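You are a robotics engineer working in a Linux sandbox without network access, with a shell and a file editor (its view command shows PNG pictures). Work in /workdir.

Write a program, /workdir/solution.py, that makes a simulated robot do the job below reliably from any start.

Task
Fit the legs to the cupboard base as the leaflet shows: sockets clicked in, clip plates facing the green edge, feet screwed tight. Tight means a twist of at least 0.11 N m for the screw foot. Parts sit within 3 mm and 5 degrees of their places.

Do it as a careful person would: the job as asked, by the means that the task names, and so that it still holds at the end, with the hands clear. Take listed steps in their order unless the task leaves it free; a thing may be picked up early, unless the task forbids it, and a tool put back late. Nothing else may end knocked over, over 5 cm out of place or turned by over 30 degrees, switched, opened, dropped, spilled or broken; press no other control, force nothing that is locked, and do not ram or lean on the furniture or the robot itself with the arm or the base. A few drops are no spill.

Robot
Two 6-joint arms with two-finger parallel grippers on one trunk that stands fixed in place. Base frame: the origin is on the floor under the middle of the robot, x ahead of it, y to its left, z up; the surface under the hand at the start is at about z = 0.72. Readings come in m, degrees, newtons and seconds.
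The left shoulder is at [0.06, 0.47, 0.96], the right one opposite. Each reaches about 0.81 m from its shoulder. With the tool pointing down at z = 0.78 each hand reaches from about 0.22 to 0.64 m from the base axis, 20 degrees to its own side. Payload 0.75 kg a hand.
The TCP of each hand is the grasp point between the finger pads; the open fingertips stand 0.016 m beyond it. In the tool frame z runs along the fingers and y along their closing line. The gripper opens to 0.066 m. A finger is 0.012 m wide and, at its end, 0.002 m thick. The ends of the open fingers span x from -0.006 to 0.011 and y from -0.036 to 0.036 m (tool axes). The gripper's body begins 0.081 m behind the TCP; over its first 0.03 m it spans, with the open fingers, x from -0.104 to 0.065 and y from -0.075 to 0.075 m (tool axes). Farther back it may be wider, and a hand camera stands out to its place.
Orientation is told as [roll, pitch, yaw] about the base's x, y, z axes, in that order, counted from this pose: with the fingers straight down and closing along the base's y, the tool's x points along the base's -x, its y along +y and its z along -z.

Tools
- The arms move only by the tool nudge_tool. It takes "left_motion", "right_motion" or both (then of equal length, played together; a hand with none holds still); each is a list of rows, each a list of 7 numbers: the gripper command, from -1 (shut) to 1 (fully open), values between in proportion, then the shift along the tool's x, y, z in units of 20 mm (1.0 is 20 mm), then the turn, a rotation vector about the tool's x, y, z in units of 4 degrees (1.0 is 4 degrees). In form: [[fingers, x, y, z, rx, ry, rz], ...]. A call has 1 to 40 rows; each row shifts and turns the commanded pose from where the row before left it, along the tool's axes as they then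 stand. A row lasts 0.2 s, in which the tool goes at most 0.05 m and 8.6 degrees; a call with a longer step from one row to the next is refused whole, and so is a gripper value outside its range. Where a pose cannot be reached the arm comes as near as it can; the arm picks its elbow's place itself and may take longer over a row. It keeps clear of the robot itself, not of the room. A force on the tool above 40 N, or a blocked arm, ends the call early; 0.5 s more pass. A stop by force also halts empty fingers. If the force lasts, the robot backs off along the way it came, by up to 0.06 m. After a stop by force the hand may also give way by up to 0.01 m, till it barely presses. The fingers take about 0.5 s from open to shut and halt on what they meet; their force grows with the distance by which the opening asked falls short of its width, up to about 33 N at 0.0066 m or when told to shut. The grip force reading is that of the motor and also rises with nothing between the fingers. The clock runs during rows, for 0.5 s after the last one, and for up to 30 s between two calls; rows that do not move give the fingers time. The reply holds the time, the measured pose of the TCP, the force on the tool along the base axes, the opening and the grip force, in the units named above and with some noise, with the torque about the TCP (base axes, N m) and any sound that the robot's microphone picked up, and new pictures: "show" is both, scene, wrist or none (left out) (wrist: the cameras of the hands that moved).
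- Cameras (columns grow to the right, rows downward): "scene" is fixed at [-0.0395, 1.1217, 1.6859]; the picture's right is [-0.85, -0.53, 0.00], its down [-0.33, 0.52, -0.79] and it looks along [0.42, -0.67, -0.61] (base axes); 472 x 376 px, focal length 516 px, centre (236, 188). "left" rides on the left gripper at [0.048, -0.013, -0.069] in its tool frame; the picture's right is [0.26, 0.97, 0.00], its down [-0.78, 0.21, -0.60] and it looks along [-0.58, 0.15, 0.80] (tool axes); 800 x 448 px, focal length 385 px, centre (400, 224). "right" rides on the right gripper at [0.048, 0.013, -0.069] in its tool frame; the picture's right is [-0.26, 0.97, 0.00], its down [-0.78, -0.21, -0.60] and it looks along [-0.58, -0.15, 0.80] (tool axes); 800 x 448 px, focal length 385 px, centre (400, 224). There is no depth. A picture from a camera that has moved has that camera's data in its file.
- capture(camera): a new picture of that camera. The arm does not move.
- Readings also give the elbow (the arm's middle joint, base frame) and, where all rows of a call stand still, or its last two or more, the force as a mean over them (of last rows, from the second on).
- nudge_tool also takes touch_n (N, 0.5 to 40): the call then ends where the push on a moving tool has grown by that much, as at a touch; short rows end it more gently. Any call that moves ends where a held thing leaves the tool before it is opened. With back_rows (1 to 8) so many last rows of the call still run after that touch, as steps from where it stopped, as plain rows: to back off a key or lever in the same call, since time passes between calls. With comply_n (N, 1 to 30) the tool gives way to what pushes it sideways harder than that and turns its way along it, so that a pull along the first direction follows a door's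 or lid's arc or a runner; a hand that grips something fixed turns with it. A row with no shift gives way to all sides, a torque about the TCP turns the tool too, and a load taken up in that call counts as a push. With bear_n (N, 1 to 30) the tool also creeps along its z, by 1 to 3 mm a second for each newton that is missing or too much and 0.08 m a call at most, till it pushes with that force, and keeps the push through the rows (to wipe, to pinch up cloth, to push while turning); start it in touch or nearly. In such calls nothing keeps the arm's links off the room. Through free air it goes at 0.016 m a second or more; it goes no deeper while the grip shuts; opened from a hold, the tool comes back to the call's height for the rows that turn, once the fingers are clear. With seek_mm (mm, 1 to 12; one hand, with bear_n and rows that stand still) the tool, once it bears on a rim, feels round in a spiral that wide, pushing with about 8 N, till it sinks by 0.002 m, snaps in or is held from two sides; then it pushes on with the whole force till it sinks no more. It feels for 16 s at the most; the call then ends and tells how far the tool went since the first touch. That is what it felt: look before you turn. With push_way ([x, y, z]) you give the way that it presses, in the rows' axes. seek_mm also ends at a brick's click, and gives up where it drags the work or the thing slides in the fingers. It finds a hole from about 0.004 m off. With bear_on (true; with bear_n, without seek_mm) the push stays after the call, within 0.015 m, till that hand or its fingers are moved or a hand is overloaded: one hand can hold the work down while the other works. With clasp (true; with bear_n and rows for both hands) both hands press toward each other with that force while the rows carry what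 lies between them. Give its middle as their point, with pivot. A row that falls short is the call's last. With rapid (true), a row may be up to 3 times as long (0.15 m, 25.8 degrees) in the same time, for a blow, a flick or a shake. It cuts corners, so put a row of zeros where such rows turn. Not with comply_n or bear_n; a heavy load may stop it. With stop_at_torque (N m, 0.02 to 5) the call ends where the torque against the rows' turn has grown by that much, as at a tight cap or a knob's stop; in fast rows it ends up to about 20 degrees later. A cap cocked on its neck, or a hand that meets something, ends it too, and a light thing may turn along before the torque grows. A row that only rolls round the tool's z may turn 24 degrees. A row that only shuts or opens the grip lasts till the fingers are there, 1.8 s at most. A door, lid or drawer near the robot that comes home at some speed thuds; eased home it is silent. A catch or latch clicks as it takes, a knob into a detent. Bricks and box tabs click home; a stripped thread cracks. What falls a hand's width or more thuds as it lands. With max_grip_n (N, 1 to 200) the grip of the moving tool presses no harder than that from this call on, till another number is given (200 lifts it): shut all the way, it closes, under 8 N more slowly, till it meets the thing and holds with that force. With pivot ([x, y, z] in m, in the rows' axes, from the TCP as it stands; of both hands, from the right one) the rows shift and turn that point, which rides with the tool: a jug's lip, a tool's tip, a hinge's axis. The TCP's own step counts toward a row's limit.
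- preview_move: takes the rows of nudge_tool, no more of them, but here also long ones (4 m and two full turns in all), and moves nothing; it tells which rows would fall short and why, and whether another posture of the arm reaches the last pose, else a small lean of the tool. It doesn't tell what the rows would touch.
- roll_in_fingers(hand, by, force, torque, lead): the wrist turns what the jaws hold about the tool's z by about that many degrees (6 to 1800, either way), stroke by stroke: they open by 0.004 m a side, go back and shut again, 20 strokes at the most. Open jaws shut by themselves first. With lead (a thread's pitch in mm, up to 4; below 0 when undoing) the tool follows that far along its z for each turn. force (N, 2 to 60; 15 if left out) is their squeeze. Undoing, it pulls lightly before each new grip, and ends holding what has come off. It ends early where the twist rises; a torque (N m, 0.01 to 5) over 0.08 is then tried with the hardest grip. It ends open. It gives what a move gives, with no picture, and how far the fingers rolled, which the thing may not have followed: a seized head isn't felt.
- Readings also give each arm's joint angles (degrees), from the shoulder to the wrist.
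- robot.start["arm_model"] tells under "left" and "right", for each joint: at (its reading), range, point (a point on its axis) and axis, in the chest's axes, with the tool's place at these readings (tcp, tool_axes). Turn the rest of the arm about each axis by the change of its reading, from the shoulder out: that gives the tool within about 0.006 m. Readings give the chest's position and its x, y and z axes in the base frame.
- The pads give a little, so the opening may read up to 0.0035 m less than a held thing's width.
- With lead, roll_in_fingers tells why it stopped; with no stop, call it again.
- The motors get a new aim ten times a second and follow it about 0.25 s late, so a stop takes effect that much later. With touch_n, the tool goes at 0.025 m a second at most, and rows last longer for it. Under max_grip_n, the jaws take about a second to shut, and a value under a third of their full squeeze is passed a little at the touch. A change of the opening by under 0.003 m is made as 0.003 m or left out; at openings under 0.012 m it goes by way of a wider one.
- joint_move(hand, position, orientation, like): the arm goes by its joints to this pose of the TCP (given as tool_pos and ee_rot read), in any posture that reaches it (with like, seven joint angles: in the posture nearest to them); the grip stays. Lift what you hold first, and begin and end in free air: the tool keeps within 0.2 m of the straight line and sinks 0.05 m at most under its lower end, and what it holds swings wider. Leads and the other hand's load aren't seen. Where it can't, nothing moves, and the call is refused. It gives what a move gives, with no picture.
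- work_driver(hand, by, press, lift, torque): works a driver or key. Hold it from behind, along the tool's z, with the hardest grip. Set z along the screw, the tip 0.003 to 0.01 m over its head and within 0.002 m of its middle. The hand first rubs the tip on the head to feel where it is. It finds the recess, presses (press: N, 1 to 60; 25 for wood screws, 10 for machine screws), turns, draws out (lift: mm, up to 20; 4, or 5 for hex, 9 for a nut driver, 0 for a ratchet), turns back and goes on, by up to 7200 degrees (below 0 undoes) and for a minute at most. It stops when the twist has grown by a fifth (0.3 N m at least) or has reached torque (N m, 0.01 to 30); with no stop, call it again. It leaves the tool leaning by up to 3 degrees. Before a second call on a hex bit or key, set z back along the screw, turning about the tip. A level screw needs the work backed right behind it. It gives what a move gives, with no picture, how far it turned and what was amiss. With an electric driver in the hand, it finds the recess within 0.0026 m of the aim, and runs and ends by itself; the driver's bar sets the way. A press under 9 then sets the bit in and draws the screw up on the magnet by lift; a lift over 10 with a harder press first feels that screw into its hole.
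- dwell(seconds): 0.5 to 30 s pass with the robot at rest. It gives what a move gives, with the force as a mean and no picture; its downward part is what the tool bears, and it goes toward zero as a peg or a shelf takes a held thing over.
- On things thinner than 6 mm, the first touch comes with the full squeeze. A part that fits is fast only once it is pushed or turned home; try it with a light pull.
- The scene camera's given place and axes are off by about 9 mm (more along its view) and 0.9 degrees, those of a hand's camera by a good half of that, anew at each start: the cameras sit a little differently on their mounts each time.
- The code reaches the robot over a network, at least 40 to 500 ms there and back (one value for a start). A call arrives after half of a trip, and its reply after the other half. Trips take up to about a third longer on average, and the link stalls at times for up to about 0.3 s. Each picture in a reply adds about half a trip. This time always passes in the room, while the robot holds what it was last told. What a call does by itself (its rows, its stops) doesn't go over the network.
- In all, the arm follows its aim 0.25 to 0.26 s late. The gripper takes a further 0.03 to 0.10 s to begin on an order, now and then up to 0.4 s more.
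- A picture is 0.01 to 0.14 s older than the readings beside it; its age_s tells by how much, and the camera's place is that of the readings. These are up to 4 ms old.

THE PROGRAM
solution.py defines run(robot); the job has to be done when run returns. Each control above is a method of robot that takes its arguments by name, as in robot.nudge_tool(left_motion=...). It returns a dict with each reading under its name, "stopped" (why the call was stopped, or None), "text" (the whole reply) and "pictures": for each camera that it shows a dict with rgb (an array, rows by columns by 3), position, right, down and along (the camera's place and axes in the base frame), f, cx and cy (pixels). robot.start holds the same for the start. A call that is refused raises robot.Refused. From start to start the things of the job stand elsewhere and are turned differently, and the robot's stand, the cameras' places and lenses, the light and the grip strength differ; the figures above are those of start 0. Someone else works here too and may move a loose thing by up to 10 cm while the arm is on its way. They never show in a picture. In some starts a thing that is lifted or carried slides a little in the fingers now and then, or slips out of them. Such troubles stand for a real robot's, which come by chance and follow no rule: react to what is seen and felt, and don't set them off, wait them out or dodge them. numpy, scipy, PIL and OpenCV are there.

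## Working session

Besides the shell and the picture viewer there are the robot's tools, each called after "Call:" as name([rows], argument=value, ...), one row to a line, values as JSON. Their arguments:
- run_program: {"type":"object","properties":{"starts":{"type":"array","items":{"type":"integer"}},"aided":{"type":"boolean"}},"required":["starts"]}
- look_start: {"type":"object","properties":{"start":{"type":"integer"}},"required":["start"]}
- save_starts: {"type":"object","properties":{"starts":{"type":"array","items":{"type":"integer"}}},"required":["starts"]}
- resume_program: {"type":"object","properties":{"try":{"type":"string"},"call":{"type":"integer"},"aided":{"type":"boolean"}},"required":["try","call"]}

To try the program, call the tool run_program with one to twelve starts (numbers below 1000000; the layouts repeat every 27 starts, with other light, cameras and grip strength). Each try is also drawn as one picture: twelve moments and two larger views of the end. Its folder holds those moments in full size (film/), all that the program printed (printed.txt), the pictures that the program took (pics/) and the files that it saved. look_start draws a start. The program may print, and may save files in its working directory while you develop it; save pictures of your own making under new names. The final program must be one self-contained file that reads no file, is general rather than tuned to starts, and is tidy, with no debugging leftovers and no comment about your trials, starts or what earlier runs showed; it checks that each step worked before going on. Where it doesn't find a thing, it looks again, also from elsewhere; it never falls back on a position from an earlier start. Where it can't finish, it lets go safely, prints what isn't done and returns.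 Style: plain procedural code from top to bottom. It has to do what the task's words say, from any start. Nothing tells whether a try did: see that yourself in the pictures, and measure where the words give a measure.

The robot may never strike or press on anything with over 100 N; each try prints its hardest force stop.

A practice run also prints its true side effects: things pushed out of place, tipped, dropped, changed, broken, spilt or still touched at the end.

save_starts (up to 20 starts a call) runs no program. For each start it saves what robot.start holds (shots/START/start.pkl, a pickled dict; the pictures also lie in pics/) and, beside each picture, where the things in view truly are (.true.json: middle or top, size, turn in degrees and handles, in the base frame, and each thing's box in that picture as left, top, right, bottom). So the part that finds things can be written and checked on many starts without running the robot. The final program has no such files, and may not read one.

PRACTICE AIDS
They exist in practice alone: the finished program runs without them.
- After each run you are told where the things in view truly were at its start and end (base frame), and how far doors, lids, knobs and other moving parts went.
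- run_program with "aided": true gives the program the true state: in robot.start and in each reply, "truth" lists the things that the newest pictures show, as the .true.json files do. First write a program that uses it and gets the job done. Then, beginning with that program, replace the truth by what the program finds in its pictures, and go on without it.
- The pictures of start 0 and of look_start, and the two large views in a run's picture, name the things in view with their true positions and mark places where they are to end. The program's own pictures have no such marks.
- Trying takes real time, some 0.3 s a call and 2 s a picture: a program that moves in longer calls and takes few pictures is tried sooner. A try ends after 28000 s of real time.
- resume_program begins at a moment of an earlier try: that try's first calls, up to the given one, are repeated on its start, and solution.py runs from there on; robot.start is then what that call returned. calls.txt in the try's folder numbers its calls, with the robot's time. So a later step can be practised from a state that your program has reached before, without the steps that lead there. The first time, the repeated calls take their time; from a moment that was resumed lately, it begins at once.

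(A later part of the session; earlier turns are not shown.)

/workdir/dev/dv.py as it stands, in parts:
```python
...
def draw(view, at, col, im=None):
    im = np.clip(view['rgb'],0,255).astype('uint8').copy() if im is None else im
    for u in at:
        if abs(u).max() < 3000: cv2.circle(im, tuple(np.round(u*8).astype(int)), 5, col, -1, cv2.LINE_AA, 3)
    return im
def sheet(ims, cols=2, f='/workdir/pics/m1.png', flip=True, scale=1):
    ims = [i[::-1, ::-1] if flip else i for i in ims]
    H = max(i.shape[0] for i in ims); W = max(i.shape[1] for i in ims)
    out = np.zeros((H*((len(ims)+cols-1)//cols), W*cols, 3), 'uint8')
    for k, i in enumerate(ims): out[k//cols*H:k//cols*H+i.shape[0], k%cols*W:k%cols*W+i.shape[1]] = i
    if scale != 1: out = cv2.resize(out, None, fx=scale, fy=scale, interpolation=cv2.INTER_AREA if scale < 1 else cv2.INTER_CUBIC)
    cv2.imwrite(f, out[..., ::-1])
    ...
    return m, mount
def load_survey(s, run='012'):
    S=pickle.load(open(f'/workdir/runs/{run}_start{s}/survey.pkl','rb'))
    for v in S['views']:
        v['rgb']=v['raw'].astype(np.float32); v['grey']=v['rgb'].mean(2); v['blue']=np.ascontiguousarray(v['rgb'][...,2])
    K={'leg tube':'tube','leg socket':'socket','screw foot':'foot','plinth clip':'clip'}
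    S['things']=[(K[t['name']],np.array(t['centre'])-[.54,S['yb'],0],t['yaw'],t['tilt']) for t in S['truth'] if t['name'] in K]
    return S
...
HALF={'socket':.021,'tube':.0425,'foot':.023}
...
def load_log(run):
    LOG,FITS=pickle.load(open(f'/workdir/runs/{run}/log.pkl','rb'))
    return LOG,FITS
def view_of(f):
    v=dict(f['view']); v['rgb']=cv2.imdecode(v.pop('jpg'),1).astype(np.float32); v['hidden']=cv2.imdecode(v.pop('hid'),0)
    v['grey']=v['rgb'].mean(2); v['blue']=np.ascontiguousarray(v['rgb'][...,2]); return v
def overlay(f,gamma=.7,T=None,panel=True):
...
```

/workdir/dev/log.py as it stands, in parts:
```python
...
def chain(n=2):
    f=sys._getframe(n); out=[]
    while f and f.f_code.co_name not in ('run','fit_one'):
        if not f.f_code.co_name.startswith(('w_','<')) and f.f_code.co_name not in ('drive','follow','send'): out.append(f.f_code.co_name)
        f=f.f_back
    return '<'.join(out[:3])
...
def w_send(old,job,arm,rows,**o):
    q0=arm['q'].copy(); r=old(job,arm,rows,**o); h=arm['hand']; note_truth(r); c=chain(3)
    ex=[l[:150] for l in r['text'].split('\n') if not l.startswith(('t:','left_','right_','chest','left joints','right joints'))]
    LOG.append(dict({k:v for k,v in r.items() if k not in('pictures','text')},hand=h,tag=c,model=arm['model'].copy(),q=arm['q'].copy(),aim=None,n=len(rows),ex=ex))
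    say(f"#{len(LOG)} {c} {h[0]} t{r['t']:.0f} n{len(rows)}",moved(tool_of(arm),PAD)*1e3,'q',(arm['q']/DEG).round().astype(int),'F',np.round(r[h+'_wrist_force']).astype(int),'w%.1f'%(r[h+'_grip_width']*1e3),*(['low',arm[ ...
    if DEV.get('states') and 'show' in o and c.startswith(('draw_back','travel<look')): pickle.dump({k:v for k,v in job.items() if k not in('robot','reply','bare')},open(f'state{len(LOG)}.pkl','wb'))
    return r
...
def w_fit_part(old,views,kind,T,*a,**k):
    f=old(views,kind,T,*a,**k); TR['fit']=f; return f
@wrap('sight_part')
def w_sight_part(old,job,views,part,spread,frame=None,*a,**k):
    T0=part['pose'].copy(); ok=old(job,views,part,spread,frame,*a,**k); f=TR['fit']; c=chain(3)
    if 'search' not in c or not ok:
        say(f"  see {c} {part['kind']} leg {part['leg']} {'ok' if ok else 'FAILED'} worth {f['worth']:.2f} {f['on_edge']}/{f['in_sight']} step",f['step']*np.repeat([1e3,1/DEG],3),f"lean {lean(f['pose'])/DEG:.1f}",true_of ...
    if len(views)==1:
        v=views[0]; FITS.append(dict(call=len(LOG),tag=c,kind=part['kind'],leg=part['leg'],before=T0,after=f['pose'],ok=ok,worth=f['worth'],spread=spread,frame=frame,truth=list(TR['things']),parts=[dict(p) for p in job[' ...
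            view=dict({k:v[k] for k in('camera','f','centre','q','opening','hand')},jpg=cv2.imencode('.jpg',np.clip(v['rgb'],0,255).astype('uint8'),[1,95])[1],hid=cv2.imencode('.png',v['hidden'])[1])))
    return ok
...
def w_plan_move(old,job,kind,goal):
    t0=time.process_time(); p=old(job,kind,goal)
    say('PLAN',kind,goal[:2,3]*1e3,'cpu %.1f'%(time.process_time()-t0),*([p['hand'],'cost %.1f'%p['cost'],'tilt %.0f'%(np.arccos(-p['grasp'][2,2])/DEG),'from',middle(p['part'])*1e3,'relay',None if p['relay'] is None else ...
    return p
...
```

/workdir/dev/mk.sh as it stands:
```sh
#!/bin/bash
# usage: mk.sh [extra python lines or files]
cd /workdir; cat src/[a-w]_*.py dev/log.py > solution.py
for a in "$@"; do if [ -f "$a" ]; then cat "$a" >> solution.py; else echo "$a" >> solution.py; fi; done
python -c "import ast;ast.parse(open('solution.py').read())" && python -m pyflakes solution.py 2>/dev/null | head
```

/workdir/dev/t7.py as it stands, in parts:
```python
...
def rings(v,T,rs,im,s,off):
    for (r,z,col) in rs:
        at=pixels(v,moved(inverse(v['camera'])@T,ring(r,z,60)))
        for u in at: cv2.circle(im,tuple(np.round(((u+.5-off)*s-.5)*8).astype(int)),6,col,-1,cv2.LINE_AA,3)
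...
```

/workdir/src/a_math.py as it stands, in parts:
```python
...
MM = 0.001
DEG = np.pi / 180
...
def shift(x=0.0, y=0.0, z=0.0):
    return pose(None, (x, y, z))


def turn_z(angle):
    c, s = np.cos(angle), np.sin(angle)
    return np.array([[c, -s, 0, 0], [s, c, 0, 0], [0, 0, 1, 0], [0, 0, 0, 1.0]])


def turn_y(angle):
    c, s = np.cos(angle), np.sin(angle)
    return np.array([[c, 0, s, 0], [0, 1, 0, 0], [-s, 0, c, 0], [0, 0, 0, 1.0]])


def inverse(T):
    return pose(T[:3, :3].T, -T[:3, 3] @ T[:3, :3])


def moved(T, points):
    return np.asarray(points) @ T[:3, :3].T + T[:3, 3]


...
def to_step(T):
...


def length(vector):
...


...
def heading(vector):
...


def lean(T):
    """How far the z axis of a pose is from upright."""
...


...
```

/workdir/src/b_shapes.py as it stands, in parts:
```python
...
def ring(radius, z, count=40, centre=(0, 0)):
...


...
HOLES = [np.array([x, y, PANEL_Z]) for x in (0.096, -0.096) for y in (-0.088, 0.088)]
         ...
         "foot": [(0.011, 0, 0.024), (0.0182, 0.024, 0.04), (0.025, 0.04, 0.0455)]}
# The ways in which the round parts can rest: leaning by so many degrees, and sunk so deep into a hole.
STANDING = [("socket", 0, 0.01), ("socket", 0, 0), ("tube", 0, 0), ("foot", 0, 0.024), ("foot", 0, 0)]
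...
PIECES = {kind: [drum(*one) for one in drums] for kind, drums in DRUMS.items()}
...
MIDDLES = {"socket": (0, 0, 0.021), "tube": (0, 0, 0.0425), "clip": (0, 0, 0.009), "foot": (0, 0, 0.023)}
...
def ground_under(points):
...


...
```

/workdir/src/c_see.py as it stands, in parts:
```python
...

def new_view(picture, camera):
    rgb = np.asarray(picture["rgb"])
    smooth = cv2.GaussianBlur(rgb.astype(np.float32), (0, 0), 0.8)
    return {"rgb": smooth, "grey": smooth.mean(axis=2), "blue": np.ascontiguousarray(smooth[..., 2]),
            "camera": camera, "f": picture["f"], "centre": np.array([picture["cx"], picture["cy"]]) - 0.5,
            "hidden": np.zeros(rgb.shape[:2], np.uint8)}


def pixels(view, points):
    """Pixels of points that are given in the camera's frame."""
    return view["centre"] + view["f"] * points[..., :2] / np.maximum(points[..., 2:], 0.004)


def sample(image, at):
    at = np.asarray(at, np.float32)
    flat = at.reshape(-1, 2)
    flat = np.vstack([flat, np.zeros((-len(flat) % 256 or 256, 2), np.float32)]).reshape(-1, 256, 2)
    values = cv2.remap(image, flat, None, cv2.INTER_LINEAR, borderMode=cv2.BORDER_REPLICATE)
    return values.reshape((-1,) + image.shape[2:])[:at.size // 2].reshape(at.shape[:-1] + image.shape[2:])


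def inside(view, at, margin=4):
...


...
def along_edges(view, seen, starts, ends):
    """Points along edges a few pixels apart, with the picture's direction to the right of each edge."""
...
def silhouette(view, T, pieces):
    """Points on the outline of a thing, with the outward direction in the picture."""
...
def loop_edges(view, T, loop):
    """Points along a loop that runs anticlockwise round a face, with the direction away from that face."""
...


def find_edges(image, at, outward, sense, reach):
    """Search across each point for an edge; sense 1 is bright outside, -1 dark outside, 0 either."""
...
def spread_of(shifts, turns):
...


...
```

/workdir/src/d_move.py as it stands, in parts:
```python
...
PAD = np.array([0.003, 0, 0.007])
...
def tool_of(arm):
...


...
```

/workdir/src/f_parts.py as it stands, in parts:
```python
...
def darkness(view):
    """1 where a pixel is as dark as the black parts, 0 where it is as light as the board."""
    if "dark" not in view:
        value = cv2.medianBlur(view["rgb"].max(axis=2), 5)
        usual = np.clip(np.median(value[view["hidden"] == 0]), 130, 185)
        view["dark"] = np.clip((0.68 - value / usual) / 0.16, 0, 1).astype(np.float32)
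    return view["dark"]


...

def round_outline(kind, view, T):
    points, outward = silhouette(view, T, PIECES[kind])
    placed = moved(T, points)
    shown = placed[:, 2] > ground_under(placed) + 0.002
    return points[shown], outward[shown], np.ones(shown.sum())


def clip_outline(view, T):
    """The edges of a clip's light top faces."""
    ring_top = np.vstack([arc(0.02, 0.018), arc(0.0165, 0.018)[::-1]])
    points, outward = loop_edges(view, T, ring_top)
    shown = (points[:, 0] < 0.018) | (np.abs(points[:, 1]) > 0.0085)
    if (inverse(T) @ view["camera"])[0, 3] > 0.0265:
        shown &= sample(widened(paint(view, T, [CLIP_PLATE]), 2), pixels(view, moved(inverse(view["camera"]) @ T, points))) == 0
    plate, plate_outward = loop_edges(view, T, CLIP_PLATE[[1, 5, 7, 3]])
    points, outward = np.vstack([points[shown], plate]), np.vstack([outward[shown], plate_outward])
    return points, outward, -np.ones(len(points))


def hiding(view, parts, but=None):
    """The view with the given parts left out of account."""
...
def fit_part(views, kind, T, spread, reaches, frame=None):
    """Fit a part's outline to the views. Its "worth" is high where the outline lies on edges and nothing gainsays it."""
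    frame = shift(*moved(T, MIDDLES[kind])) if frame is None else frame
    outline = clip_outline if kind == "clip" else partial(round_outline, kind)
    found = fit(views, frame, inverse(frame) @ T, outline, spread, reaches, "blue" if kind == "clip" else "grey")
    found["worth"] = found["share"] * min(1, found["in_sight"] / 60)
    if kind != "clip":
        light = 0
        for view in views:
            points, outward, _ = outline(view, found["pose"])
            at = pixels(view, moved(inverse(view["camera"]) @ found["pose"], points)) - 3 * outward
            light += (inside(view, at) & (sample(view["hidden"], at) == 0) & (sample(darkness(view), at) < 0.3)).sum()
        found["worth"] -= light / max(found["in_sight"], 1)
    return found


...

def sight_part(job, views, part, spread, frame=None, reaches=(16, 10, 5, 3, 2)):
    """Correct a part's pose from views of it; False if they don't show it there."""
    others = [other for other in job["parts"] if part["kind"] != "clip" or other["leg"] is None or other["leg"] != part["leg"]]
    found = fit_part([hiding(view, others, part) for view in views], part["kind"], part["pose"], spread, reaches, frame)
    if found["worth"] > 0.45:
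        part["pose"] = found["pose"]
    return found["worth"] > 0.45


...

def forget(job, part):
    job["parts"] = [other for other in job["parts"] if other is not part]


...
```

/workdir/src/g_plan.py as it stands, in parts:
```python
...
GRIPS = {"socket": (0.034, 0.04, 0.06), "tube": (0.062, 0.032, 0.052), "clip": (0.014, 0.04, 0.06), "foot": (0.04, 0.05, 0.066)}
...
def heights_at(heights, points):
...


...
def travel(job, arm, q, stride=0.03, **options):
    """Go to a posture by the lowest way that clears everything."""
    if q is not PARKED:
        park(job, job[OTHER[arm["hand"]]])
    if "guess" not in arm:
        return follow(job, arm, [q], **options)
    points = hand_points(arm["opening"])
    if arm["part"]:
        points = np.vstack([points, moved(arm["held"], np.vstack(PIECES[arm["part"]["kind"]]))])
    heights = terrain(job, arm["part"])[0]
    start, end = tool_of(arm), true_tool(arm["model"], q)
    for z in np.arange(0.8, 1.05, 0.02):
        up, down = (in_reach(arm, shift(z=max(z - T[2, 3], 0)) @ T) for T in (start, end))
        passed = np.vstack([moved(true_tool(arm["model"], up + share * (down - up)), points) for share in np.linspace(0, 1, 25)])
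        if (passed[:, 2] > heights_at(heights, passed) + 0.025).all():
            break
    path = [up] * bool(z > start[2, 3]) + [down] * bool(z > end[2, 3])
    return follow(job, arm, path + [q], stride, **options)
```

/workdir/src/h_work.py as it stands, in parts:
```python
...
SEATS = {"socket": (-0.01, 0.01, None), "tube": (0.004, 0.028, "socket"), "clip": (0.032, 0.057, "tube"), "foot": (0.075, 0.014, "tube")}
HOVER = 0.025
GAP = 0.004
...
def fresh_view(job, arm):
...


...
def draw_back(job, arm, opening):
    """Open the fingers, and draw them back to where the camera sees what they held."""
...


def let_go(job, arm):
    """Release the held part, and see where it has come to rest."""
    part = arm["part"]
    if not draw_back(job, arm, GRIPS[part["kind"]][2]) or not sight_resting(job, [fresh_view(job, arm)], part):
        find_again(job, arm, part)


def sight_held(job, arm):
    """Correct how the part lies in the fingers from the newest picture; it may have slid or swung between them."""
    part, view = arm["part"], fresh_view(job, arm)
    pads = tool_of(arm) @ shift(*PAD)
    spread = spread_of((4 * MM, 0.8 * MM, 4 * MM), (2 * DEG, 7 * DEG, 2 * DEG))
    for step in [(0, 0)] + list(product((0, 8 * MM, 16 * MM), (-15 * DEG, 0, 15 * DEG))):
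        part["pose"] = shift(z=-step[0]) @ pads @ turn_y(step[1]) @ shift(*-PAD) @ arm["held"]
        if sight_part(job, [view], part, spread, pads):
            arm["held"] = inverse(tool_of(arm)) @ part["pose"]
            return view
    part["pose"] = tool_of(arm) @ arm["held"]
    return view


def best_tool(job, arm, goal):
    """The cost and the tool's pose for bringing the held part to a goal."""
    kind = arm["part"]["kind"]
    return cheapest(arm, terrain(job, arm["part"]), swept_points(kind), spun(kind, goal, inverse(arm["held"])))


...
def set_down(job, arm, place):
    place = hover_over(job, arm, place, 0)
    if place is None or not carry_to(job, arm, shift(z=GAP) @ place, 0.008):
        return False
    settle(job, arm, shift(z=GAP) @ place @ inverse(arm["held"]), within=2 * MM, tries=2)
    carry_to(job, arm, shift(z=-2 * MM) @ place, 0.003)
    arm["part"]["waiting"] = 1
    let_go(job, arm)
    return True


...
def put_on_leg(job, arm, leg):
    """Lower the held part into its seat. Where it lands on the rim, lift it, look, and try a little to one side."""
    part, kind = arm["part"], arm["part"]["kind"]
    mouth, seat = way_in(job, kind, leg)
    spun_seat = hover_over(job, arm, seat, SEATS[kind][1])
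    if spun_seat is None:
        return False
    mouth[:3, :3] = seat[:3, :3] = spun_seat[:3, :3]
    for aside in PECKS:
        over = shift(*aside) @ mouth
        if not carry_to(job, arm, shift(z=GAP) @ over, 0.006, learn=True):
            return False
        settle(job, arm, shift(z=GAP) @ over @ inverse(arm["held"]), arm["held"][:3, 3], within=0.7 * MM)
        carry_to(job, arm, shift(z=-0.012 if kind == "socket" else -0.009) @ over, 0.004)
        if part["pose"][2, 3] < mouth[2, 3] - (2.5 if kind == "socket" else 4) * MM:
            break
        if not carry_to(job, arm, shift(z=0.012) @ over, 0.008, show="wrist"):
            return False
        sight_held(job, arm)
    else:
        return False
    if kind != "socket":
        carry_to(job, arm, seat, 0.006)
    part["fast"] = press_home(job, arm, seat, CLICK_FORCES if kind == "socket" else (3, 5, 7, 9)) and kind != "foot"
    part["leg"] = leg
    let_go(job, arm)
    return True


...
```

View /workdir/pics/m1.png

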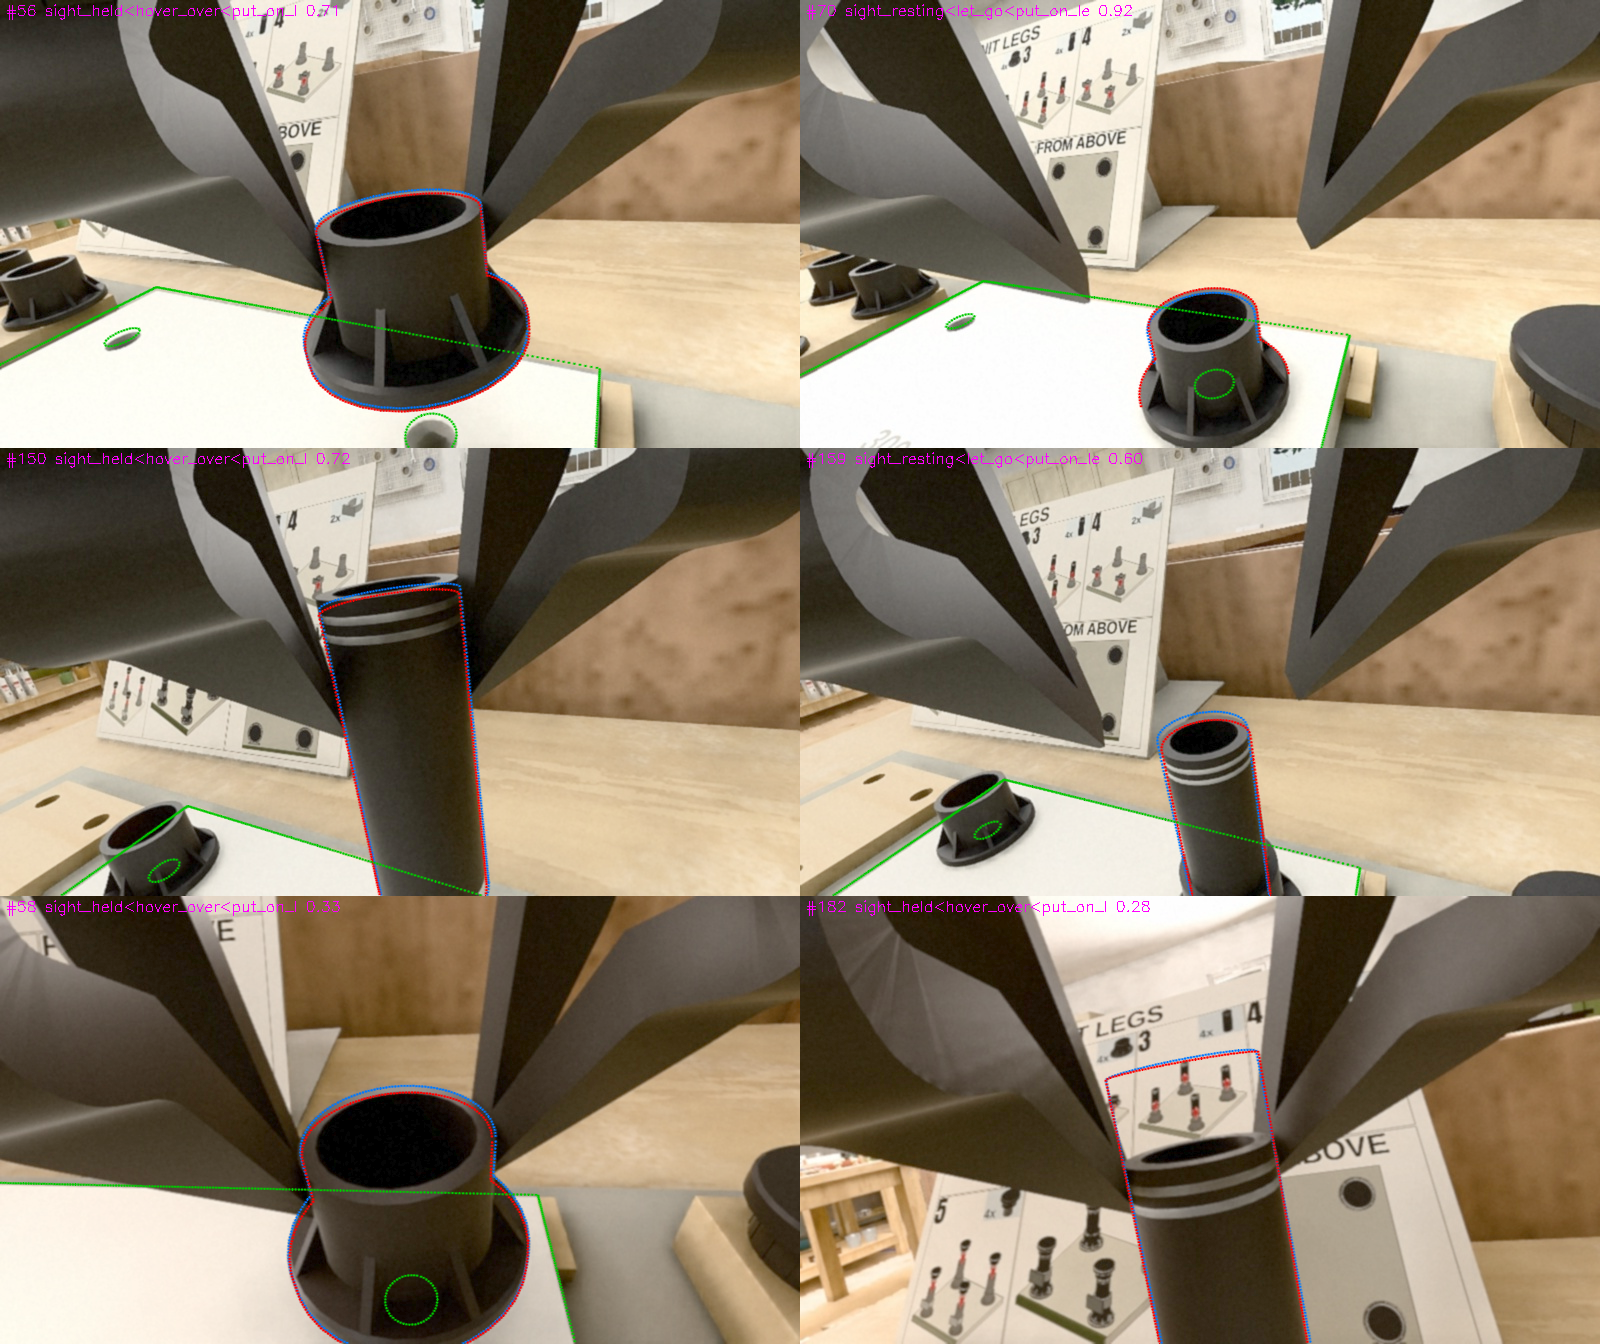

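```bash
cd /workdir/dev; cat > t31.py <<'E'
from dv import *
rows={}
for run in ('013_start2','013_start5'):
    LOG,FITS=load_log(run); last=None
    for f in FITS[::-1]:
        if f['call']==last or not f['ok']: continue
        last=f['call']; v=view_of(f); hi=v['rgb'].max(2); v['grey']=2*hi-v['rgb'].min(2)
        v=hiding(v,f['parts']); k=f['kind']
        r=fit_part([v],k,f['after'],spread_of(3*MM,2*DEG),(14,8,4,2,2)); T=r['pose']; g=v['rgb'].mean(2)
        c=moved(T,(0,0,HALF[k])); t=min([t for t in f['truth'] if t[0]==k],key=lambda t:length(t[1]-c))
        eye=(inverse(T)@v['camera'])[:3,3]; u=eye[:2]/length(eye[:2]); top=.085 if k=='tube' else .042; out=''
        def edges(line,xs):
            p=sample(g,pixels(v,moved(inverse(v['camera'])@T,line))); d=np.gradient(p); a=abs(d)
            i=[i for i in range(1,len(a)-1) if a[i]>=a[i-1] and a[i]>a[i+1] and a[i]>.3*a.max()]
            return ' '.join('%s%.1f'%('+' if d[j]>0 else '-',xs[j]*1e3) for j in i)
        if k=='tube': zs=np.arange(.07,.0865,.0001); out+=' rings '+edges(np.c_[np.tile(u*.016,(len(zs),1)),zs],zs)
        rs=np.arange(.010 if k=='tube' else .014,.0145 if k=='tube' else .0185,.0001)
        for w in (u,-u,np.array([-u[1],u[0]]),np.array([u[1],-u[0]])): out+=' |'+edges(np.c_[rs[:,None]*w,np.full(len(rs),top)],rs)
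        print(f['call'],k,f['tag'][6:10],'%.2f'%r['share'],((c-t[1])*1e3).round(1),out[:150])
E
python t31.py | sort -k2,2 -s | cut -c1-190 | awk '$2=="tube" || NR%3==0'
```

```text
126 socket rest 0.98 [-0.3 -0.5 -0. ]  |+16.4 |+16.5 +16.7 |+16.0 +16.5 |+15.9 +16.3 +16.6
103 socket rest 0.99 [ 0.1 -0.4  0.5]  |+16.6 |+15.4 +16.2 +16.7 |+16.1 +16.5 |+16.4
79 socket held 0.68 [ 1.3 -0.2  0.1]  |+15.9 +16.1 +16.6 |+18.0 +18.3 |+17.0 |+16.8
56 socket held 0.70 [ 0.2  0.5 -3.2]  |+15.8 +16.0 | |+16.9 |+16.8
42 socket held 0.97 [0.7 0.2 0.2]  |+15.9 |+16.6 |+14.2 +15.1 +15.5 +16.0 +16.4 +17.7 |+16.6
147 socket held 0.97 [0.1 0.1 0.7]  |+16.1 |+16.3 +16.7 +17.1 |+14.5 -15.1 +16.1 -16.7 +17.2 -17.7 |+14.1 -14.7 +15.4 +16.6 -17.0 -17.6 +18.1
128 socket held 0.97 [ 0.   0.2 -0.5]  |+16.6 |+16.6 |+14.1 +15.1 +15.8 +16.1 -16.6 +17.1 -17.5 +17.8 |+16.6
113 socket held 0.91 [-0.  -0.4  0.4]  |+15.8 +16.2 |+15.4 +16.3 +16.6 +17.0 +17.3 +17.6 +17.9 |+15.1 -15.7 +16.5 -17.2 +18.0 -18.2 |+16.4 -17.4
94 socket held 0.72 [0.6 0.5 0.3]  |+14.4 +14.7 +15.0 +15.3 +15.6 +15.9 +16.2 +16.5 +16.8 +17.1 +17.4 +17.7 +18.0 +18.3 |-14.3 -14.9 +15.2 |+14.4 +14.8 -16.0 +16.4 +17.4 -18.0 |+14.5 +
80 socket held 0.95 [ 0.2 -0.6  0.8]  |+16.1 +16.4 +17.3 |+15.8 +16.5 +16.8 +17.4 +17.6 |+15.0 +16.5 +17.1 -17.9 |+16.4
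51 socket rest 0.97 [ 0.9  0.3 -0.9]  |+16.5 +16.8 |+15.9 +16.5 |+16.4 |+16.0 +16.3
35 socket rest 0.80 [0.3 0.3 0.1]  |+16.7 |+16.4 +16.7 |+16.3 |+16.4
177 tube rest 0.94 [ 0.2 -0.6 -0.1]  rings +75.2 +75.6 -77.7 +79.6 -81.6 |+12.2 +12.6 +13.0 |+12.0 +12.2 +12.5 +12.8 |+12.3 |+12.3
168 tube held 0.81 [-0.1 -0.  -0.2]  rings +77.2 -79.0 +81.2 -83.0 +86.3 |-10.5 -11.1 -12.0 |+13.5 +13.8 +14.1 |+11.6 |+12.3
161 tube rest 0.86 [ 0.4 -2.7 -0.6]  rings +76.0 -77.9 -78.2 +79.7 +80.1 -82.3 |+11.4 +11.7 +11.9 |+11.5 +12.2 +12.8 +13.1 |+12.3 +12.7 |+12.2
159 tube rest 0.79 [ 1.4  0.4 -3.4]  rings +77.7 +78.1 -79.2 -79.5 -80.0 +81.8 -83.6 |-12.6 -13.2 |+14.3 |+11.7 +12.2 |+12.2
150 tube held 0.74 [-0.2  0.5 -5.4]  rings +80.2 -81.9 +84.2 -85.9 |+10.2 +10.4 +10.8 +11.4 |+12.8 +13.1 +13.5 +13.8 +14.1 |+10.2 -11.5 +11.8 +12.7 -13.2 -13.9 |+10.4 -11.3 +12.3 -12.7 -
143 tube rest 0.85 [-1.4  2.2  1.5]  rings +77.7 -79.5 +81.9 -83.3 |-12.5 -13.2 | |+11.7 +12.2 |+12.1
192 tube rest 0.77 [ 1.6  0.6 -0.6]  rings +75.1 -77.1 +79.1 -81.0 +84.2 |+12.4 +13.3 |+10.8 +11.0 +11.3 +11.9 +12.2 +12.5 +12.8 +13.1 +13.5 +13.9 |+12.0 |+12.4
182 tube held 0.86 [ 1.4  0.8 -1. ]  rings +76.5 -78.3 +80.5 -82.3 +85.6 |-11.2 -11.5 -11.7 -12.5 -12.8 -13.1 -13.4 -13.7 -14.0 -14.2 |+12.1 +12.4 +12.7 +13.0 +13.3 +13.8 +14.0 |+12.2 -1
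175 tube rest 0.82 [1.8 1.3 0.1]  rings +77.0 -78.8 -79.2 +81.1 -82.9 +86.1 |-10.5 -10.8 -11.2 -11.5 -11.7 -12.0 -12.3 -12.6 -12.9 -13.4 |+12.8 +13.3 +13.6 +13.8 +14.3 |+10.3 +10.6 +1
174 tube rest 0.94 [ 2.   0.6 -0.8]  rings +75.5 +75.9 +76.2 +76.5 -77.7 -78.1 -78.3 -79.0 +79.5 +80.3 +80.7 -82.0 -82.3 -82.6 -82.9 -83.2 +85.7 |+11.4 +11.8 |+11.9 +12.3 +12.5 |+12.1 |+
164 tube held 0.73 [ 1.7 -0.1 -2.6]  rings +77.7 -79.6 +81.9 -83.6 |-13.8 |+12.9 -13.8 -14.0 |+12.5 |+12.6
159 tube rest 0.55 [ 2.   1.6 -1. ]  rings +74.4 +75.0 +75.2 +75.8 -77.3 +78.7 +79.0 +79.5 +80.0 -81.0 -81.5 +84.3 +84.5 |+11.9 +12.4 |+12.0 +12.5 |+12.2 +12.5 +12.8 |+12.5
```

```bash
cd /workdir; python - <<'E'
p='src/c_see.py'; s=open(p).read()
a=s.index("def new_view"); b=s.index("def pixels")
s=s[:a]+'''def new_view(picture, camera):
    """A picture with its camera. In "tone" all that is light or coloured stands out from the black parts."""
    rgb = cv2.GaussianBlur(np.asarray(picture["rgb"], np.float32), (0, 0), 0.8)
    layers = {"rgb": rgb, "grey": rgb.mean(axis=2), "blue": rgb[..., 2], "tone": 2 * rgb.max(axis=2) - rgb.min(axis=2)}
    return {**{name: np.minimum(layer + 0.5, 255).astype(np.uint8) for name, layer in layers.items()},
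            "camera": camera, "f": picture["f"], "centre": np.array([picture["cx"], picture["cy"]]) - 0.5,
            "hidden": np.zeros(rgb.shape[:2], np.uint8)}


'''+s[b:]
s=s.replace("values = cv2.remap(image, flat, None, cv2.INTER_LINEAR, borderMode=cv2.BORDER_REPLICATE)","values = cv2.remap(image, flat, None, cv2.INTER_LINEAR, borderMode=cv2.BORDER_REPLICATE).astype(np.float32)")
open(p,'w').write(s)
p='src/f_parts.py'; s=open(p).read()
a=s.index("def round_outline"); b=s.index("def clip_outline")
s=s[:a]+'''def round_outline(kind, view, T):
    """A round part's silhouette; from near by, also the rim of its bore and the outer edges of a tube's rings."""
    edges = [silhouette(view, T, PIECES[kind])]
    seen, eye = inverse(view["camera"]) @ T, (inverse(T) @ view["camera"])[:3, 3]
    if kind in BORES and length(eye - MIDDLES[kind]) < 0.2:
        radius, top = BORES[kind]
        if eye[2] - top > 0.1 * length(eye[:2]):
            edges.append(loop_edges(view, T, ring(radius, top)))
        if kind == "tube":
            for z, way in ((0.076, -1), (0.082, 1)):
                near_side = moved(turn_z(heading(eye) - 45 * DEG), ring(0.016, z)[:11])[::way]
                edges.append(along_edges(view, seen, near_side[:-1], near_side[1:]))
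    points, outward = (np.vstack(column) for column in zip(*edges))
    placed = moved(T, points)
    shown = placed[:, 2] > ground_under(placed) + 0.002
    return points[shown], outward[shown], np.ones(shown.sum())


'''+s[b:]
s=s.replace('''"blue" if kind == "clip" else "grey")''','''"blue" if kind == "clip" else "tone")''')
s=s.replace('''value = cv2.medianBlur(view["rgb"].max(axis=2), 5)''','''value = cv2.medianBlur(view["rgb"].max(axis=2), 5).astype(np.float32)''')
open(p,'w').write(s)
p='src/b_shapes.py'; s=open(p).read()
s=s.replace("# The ways in which",'BORES = {"socket": (0.0165, 0.042), "tube": (0.0123, 0.085)}\n# The ways in which')
open(p,'w').write(s)
p='dev/dv.py'; s=open(p).read()
s=s.replace('''    v['grey']=v['rgb'].mean(2); v['blue']=np.ascontiguousarray(v['rgb'][...,2]); return v''','''    layers(v); return v''')
s=s.replace('''v['rgb']=v['raw'].astype(np.float32); v['grey']=v['rgb'].mean(2); v['blue']=np.ascontiguousarray(v['rgb'][...,2])''','''v['rgb']=v['raw']; layers(v)''')
s=s.replace("def load_survey","""def layers(v):
    rgb=v['rgb'].astype(np.float32)
    for n,l in {"rgb": rgb, "grey": rgb.mean(axis=2), "blue": rgb[..., 2], "tone": 2 * rgb.max(axis=2) - rgb.min(axis=2)}.items(): v[n]=np.minimum(l+.5,255).astype('uint8')
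def load_survey""")
open(p,'w').write(s)
E
cd dev; cat > t32.py <<'E'
import sys
from dv import *
HALF={'socket':(0,0,.021),'tube':(0,0,.0425),'foot':(0,0,.023),'clip':(.0065,0,.013)}
for run in sys.argv[1:]:
    LOG,FITS=load_log(run); last=None
    for f in FITS:
        if f['call']==last: continue
        last=f['call']; v=view_of(f); v=hiding(v,f['parts']); k=f['kind']; out=''
        for dz in (0,.003,-.003,-.006):
            r=fit_part([v],k,shift(z=dz)@f['before'],f['spread'],(16,10,5,3,2),f['frame']); T=r['pose']
            c=moved(T,HALF[k]); t=min([t for t in f['truth'] if t[0]==k],key=lambda t:length(t[1]-c))
            out+=' | %.2f %s'%(r['worth'],((c-t[1])*1e3).round(1))
        if k=='tube' or f['worth']<.8: print(f['call'],k,f['tag'][6:10],'%.2f'%f['worth'],out)
E
python t32.py 013_start2 013_start5 | sed -E 's/ +/ /g'
```

```text
50 socket rest 0.77 | 0.87 [-0.3 1. -0.2] | 0.87 [-0.4 0.9 -0.2] | 0.88 [-0.3 1. -0.2] | 0.87 [-0.2 1.1 -0.3]
56 socket held 0.71 | 0.77 [-0.2 0.2 -2.4] | 0.77 [-0.2 0.2 -2.4] | 0.77 [-0.2 0.2 -2.4] | 0.77 [-0.2 0.2 -2.4]
79 socket held 0.67 | 0.83 [ 1. -0.1 0.8] | 0.84 [ 1. -0.1 0.8] | 0.83 [ 1. -0.1 0.8] | 0.78 [ 1. -0.1 0.8]
86 socket held 0.67 | 0.84 [ 0.5 0.2 -0.1] | 0.81 [ 0.5 0.2 -0.1] | 0.82 [ 0.5 0.2 -0.1] | -0.07 [ 0.7 0. -8.5]
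143 tube rest 0.79 | 0.91 [-1.2 2.3 3.1] | 0.90 [-1.3 2.2 3.2] | 0.51 [-1.2 2.4 -1.3] | 0.44 [-1.2 2.4 -6.5]
150 tube held 0.72 | 0.67 [-0.1 0.5 -1.3] | 0.68 [-0.1 0.5 -1.3] | 0.58 [-0.3 0.5 -5.1] | 0.42 [ 0.5 1. -11.5]
159 tube rest 0.60 | 0.85 [ 0.8 0.6 -1.2] | 0.81 [ 0.7 0.6 -1.2] | 0.87 [ 0.8 0.5 -1.3] | 0.28 [-0.5 -0.1 -2.7]
161 tube rest 0.81 | 0.88 [ 0.4 -2.2 -0.5] | 0.86 [ 0.4 -2.1 -0.4] | 0.85 [ 0.4 -2.4 -0.6] | 0.87 [ 0.4 -2.6 -0.7]
168 tube held 0.86 | 0.73 [ 0.1 -0.1 0.5] | 0.40 [ 1.5 -0.9 1. ] | 0.37 [-0.9 0.2 -0.6] | 0.41 [ 0.2 -0.2 -5.5]
177 tube rest 0.81 | 0.87 [ 0.1 -0.4 0.1] | 0.87 [ 0.1 -0.4 0.1] | 0.87 [ 0.2 -0.4 0.1] | 0.85 [ 0.2 -0.5 0. ]
58 socket held 0.33 | 0.71 [ 0.3 0.1 -1.4] | 0.72 [ 0.3 0.1 -1.4] | 0.72 [ 0.3 0.1 -1.4] | 0.72 [ 0.3 0.1 -1.4]
87 socket rest 0.78 | 0.72 [1.1 0.5 0.3] | 0.72 [1.1 0.4 0.3] | 0.73 [1.2 0.4 0.2] | 0.20 [ 0.7 0.3 -6.2]
94 socket held 0.66 | 0.68 [0.6 0.5 0.2] | 0.67 [0.6 0.5 0.2] | 0.69 [0.6 0.5 0.2] | -0.12 [ 1.8 1.3 -4.8]
106 socket rest 0.54 | 0.74 [0.1 0.2 0.7] | 0.69 [0.1 0.2 0.7] | 0.73 [0.4 0.3 0.6] | 0.76 [0.6 0.4 0.5]
159 tube rest 0.56 | 0.78 [0.8 1.1 0.2] | 0.76 [0.6 1.1 0.4] | 0.78 [ 1.1 1.3 -0.1] | 0.78 [ 1.5 1.4 -0.3]
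164 tube held 0.64 | 0.59 [ 1.6 -0.1 -0.6] | 0.61 [ 1.6 -0.1 -0.6] | 0.39 [ 1.1 -0.3 -2.1] | 0.39 [ 1.7 -0.1 -5.3]
174 tube rest 0.85 | 0.91 [ 2.3 1. -1.3] | -0.02 [-0.1 0.2 7.6] | 0.92 [ 2.4 1. -1.3] | 0.93 [ 2.4 1. -1.4]
175 tube rest 0.75 | 0.72 [2.2 1.4 0.9] | 0.73 [2.1 1.4 0.9] | 0.61 [ 2.2 1.4 -3.7] | 0.63 [ 2.2 1.4 -4. ]
182 tube held 0.28 | -0.12 [ 1.1 0.4 15.9] | -0.12 [ 1. 0.3 21.9] | 0.18 [ 1.2 0.5 12.4] | 0.15 [ 1.2 0.5 12.2]
192 tube rest 0.75 | 0.78 [ 0.3 -0.1 0.1] | 0.25 [2.6 1.1 0.5] | 0.80 [ 0.4 -0.1 0. ] | 0.32 [ 1.1 0.3 -5.3]
```

```bash
cd /workdir/dev; cat > ov2.py <<'E'
import sys
from dv import *
ims=[]
for a in sys.argv[1:]:
    if not a.isdigit(): LOG,FITS=load_log(a); continue
    f=[f for f in FITS if f['call']==int(a)][0]; v=hiding(view_of(f),f['parts']); k=f['kind']
    r=fit_part([v],k,f['before'],f['spread'],(16,10,5,3,2),f['frame']); T=r['pose']
    im=np.ascontiguousarray((255*(v['rgb']/255)**.6).astype('uint8'))
    p,o,s=(clip_outline if k=='clip' else partial(round_outline,k))(v,T); at=pixels(v,moved(inverse(v['camera'])@T,p)); keep=inside(v,at)&(sample(v['hidden'],at)==0)
    off,st=find_edges(v['blue' if k=='clip' else 'tone'],at[keep],o[keep],s[keep],2); good=(st>4)&(abs(off)<1)
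    c=np.clip(pixels(v,moved(inverse(v['camera'])@T,MIDDLES[k])).astype(int),(130,130),(670,318))
    im=cv2.resize(im[c[1]-130:c[1]+130,c[0]-130:c[0]+130],None,fx=2,fy=2,interpolation=cv2.INTER_CUBIC); at=(at-(c-130))*2+.5
    draw(v,at[keep][good],(0,255,0),im); draw(v,at[keep][~good],(255,0,0),im)
    im=np.ascontiguousarray(im[::-1,::-1]); cv2.putText(im,f"#{a} {r['worth']:.2f}",(5,15),0,.5,(255,0,255)); ims.append(im)
sheet(ims,3,flip=False)
E
python ov2.py 013_start2 56 150 168 013_start5 164 174 94
```

```text
(no output)
```

View /workdir/pics/m1.png

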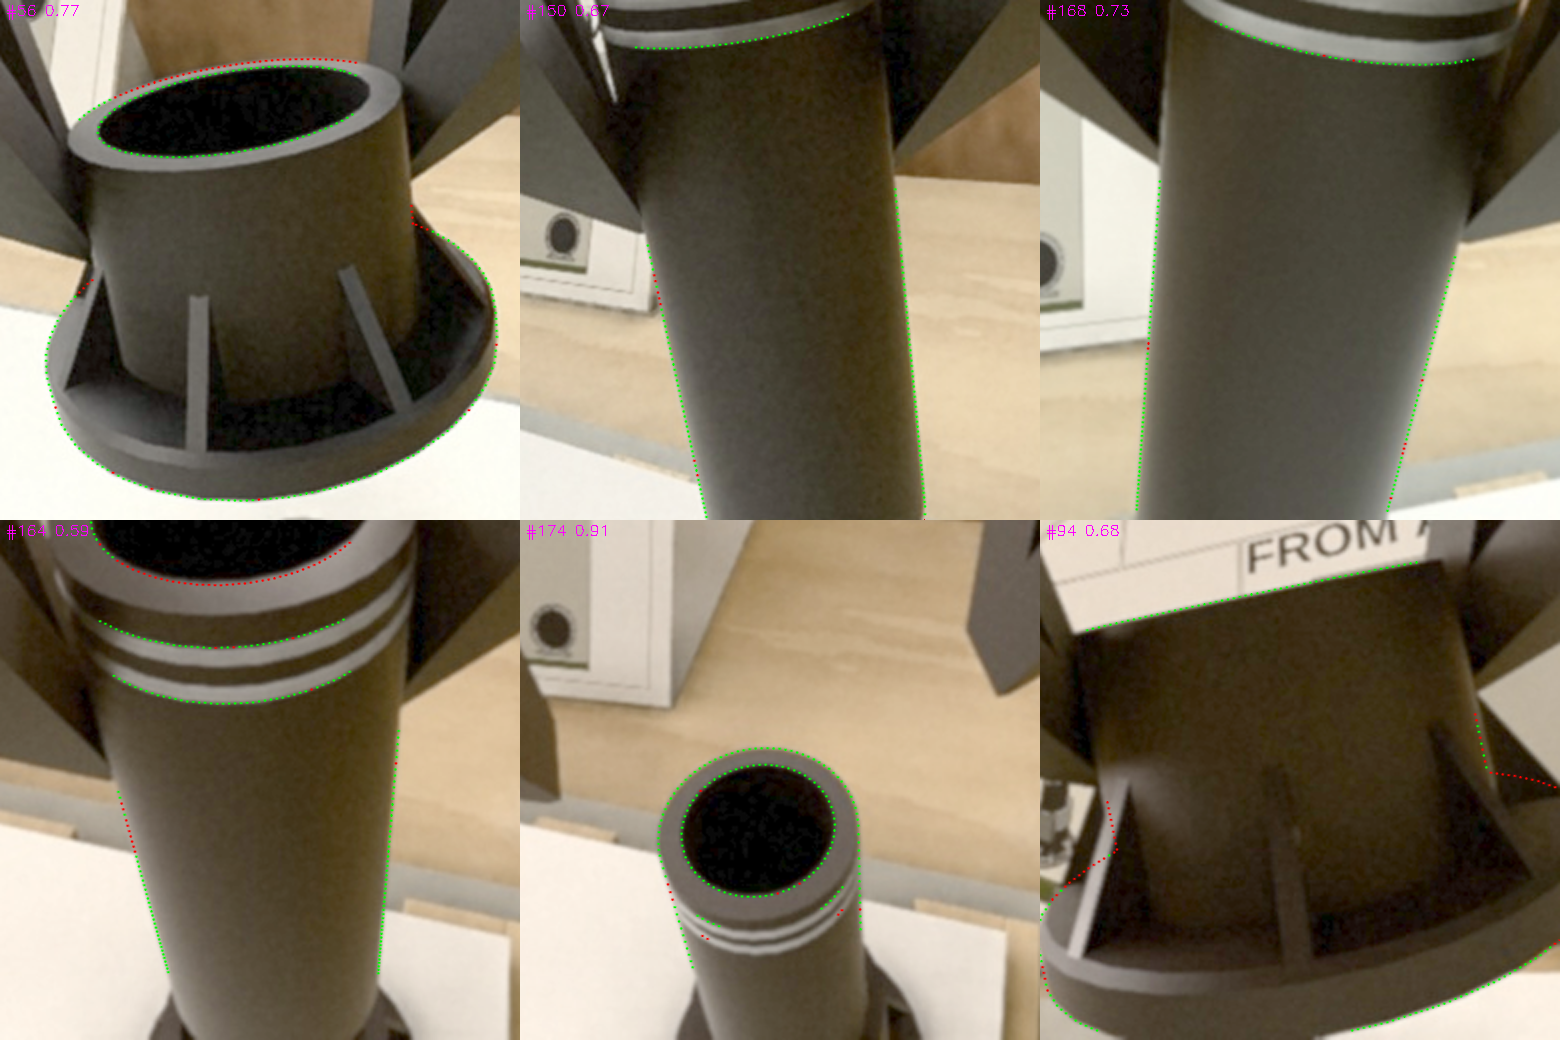

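```bash
cd /workdir; python - <<'E'
p='src/f_parts.py'; s=open(p).read()
a=s.index("def sight_part"); b=s.index("def forget")
s=s[:a]+'''def sight_part(job, views, part, starts, spread, frame=None):
    """Correct a part's pose from views of it, trying from several poses; False if they don't show it there."""
    others = [other for other in job["parts"] if part["kind"] != "clip" or other["leg"] is None or other["leg"] != part["leg"]]
    views, best = [hiding(view, others, part) for view in views], {"worth": 0.45}
    for T in starts:
        found = fit_part(views, part["kind"], T, spread, (16, 10, 5, 3, 2), frame)
        best = found if found["worth"] > best["worth"] + 0.02 else best
        if best["worth"] > 0.85:
            break
    part["pose"] = best.get("pose", part["pose"])
    return "pose" in best


def sight_resting(job, views, part):
    """As sight_part, for a part that is loose on the bench or sits on a leg."""
    starts = [shift(z=z * MM) @ part["pose"] for z in (0, 4, -4)]
    if part["leg"] is None:
        tilt = 1.5 * DEG if lean(part["pose"]) < 8 * DEG else 5 * DEG
        return sight_part(job, views, part, starts, spread_of((5 * MM, 5 * MM, 2 * MM), (tilt, tilt, 8 * DEG)))
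    spread = spread_of((0.6 * MM, 0.6 * MM, 3 * MM), (2.5 * DEG, 2.5 * DEG, 8 * DEG))
    return sight_part(job, views, part, starts, spread, shift(*HOLES[part["leg"]]))


'''+s[b:]
s=s.replace("for z, way in ((0.076, -1), (0.082, 1)):","for z, way in ((0.0758, -1), (0.0818, 1)):")
open(p,'w').write(s)
p='src/h_work.py'; s=open(p).read()
a=s.index("def sight_held"); b=s.index("def best_tool")
s=s[:a]+'''def sight_held(job, arm):
    """Correct how the part lies in the fingers from the newest picture; it may have slid or swung between them."""
    view = fresh_view(job, arm)
    pads = tool_of(arm) @ shift(*PAD)
    starts = [shift(z=-slid * MM) @ pads @ turn_y(swung * DEG) @ shift(*-PAD) @ arm["held"]
              for swung in (0, -15, 15) for slid in (0, 4, 8, 12, 16, 20, 25, -4)]
    if sight_part(job, [view], arm["part"], starts, spread_of((4 * MM, 0.8 * MM, 4 * MM), (2 * DEG, 7 * DEG, 2 * DEG)), pads):
        arm["held"] = inverse(tool_of(arm)) @ arm["part"]["pose"]


'''+s[b:]
s=s.replace("HOVER = 0.025","HOVER = 0.03")
s=s.replace('''    part["leg"] = leg
    let_go(job, arm)
    return True
''','''    part["leg"] = leg
    let_go(job, arm, seat)
    return True
''')
s=s.replace('''def let_go(job, arm):
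    """Release the held part, and see where it has come to rest."""
    part = arm["part"]
    if not draw_back(job, arm, GRIPS[part["kind"]][2]) or not sight_resting(job, [fresh_view(job, arm)], part):
''','''def let_go(job, arm, place):
    """Release the held part, and see whether it has come to rest at its place."""
    part = arm["part"]
    clear = draw_back(job, arm, GRIPS[part["kind"]][2])
    part["pose"] = shift(z=place[2, 3] - part["pose"][2, 3]) @ part["pose"]
    if not clear or not sight_resting(job, [fresh_view(job, arm)], part):
''')
s=s.replace('''    arm["part"]["waiting"] = 1
    let_go(job, arm)''','''    arm["part"]["waiting"] = 1
    let_go(job, arm, place)''')
s=s.replace('''            let_go(job, arm)
''','''            let_go(job, arm, seat)
''')
open(p,'w').write(s)
p='src/g_plan.py'; s=open(p).read()
s=s.replace("heights_at(heights, passed) + 0.025).all()","heights_at(heights, passed) + (0.035 if arm[\"part\"] else 0.025)).all()")
open(p,'w').write(s)
p='dev/log.py'; s=open(p).read()
s=s.replace("f=old(views,kind,T,*a,**k); TR['fit']=f; return f","f=old(views,kind,T,*a,**k); TR.setdefault('fits',[]).append(f); return f")
s=s.replace('''def w_sight_part(old,job,views,part,spread,frame=None,*a,**k):
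    T0=part['pose'].copy(); ok=old(job,views,part,spread,frame,*a,**k); f=TR['fit']; c=chain(3)''','''def w_sight_part(old,job,views,part,starts,spread,frame=None,*a,**k):
    T0=part['pose'].copy(); TR['fits']=[]; ok=old(job,views,part,starts,spread,frame,*a,**k); c=chain(3)
    f=([f for f in TR['fits'] if f['pose'] is part['pose']] or [max(TR['fits'],key=lambda f:f['worth'])])[0]
    mv=np.r_[(moved(f['pose'],HALF[part['kind']])-moved(T0,HALF[part['kind']]))*1e3,to_step(f['pose']@inverse(T0))[3:]/DEG]''')
s=s.replace('''step",f['step']*np.repeat([1e3,1/DEG],3),''','''moved",mv,''')
s=s.replace("np.arccos(-p['grasp'][2,2])","np.arccos(np.clip(-p['grasp'][2,2],-1,1))")
s=s.replace("LOG.append(dict({k:v for k,v in r.items() if k not in('pictures','text')},","LOG.append(dict({k:v for k,v in r.items() if k not in('pictures','text')},mount=arm['mount'],")
s=s.replace("spread=spread,frame=frame,","spread=spread,frame=frame,starts=starts,")
s=s.replace("jpg=cv2.imencode('.jpg',np.clip(v['rgb'],0,255).astype('uint8'),[1,95])[1]","jpg=cv2.imencode('.jpg',v['rgb'],[1,96,cv2.IMWRITE_JPEG_SAMPLING_FACTOR,cv2.IMWRITE_JPEG_SAMPLING_FACTOR_444])[1]")
open(p,'w').write(s)
E
dev/mk.sh
```

```text
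(no output)
```

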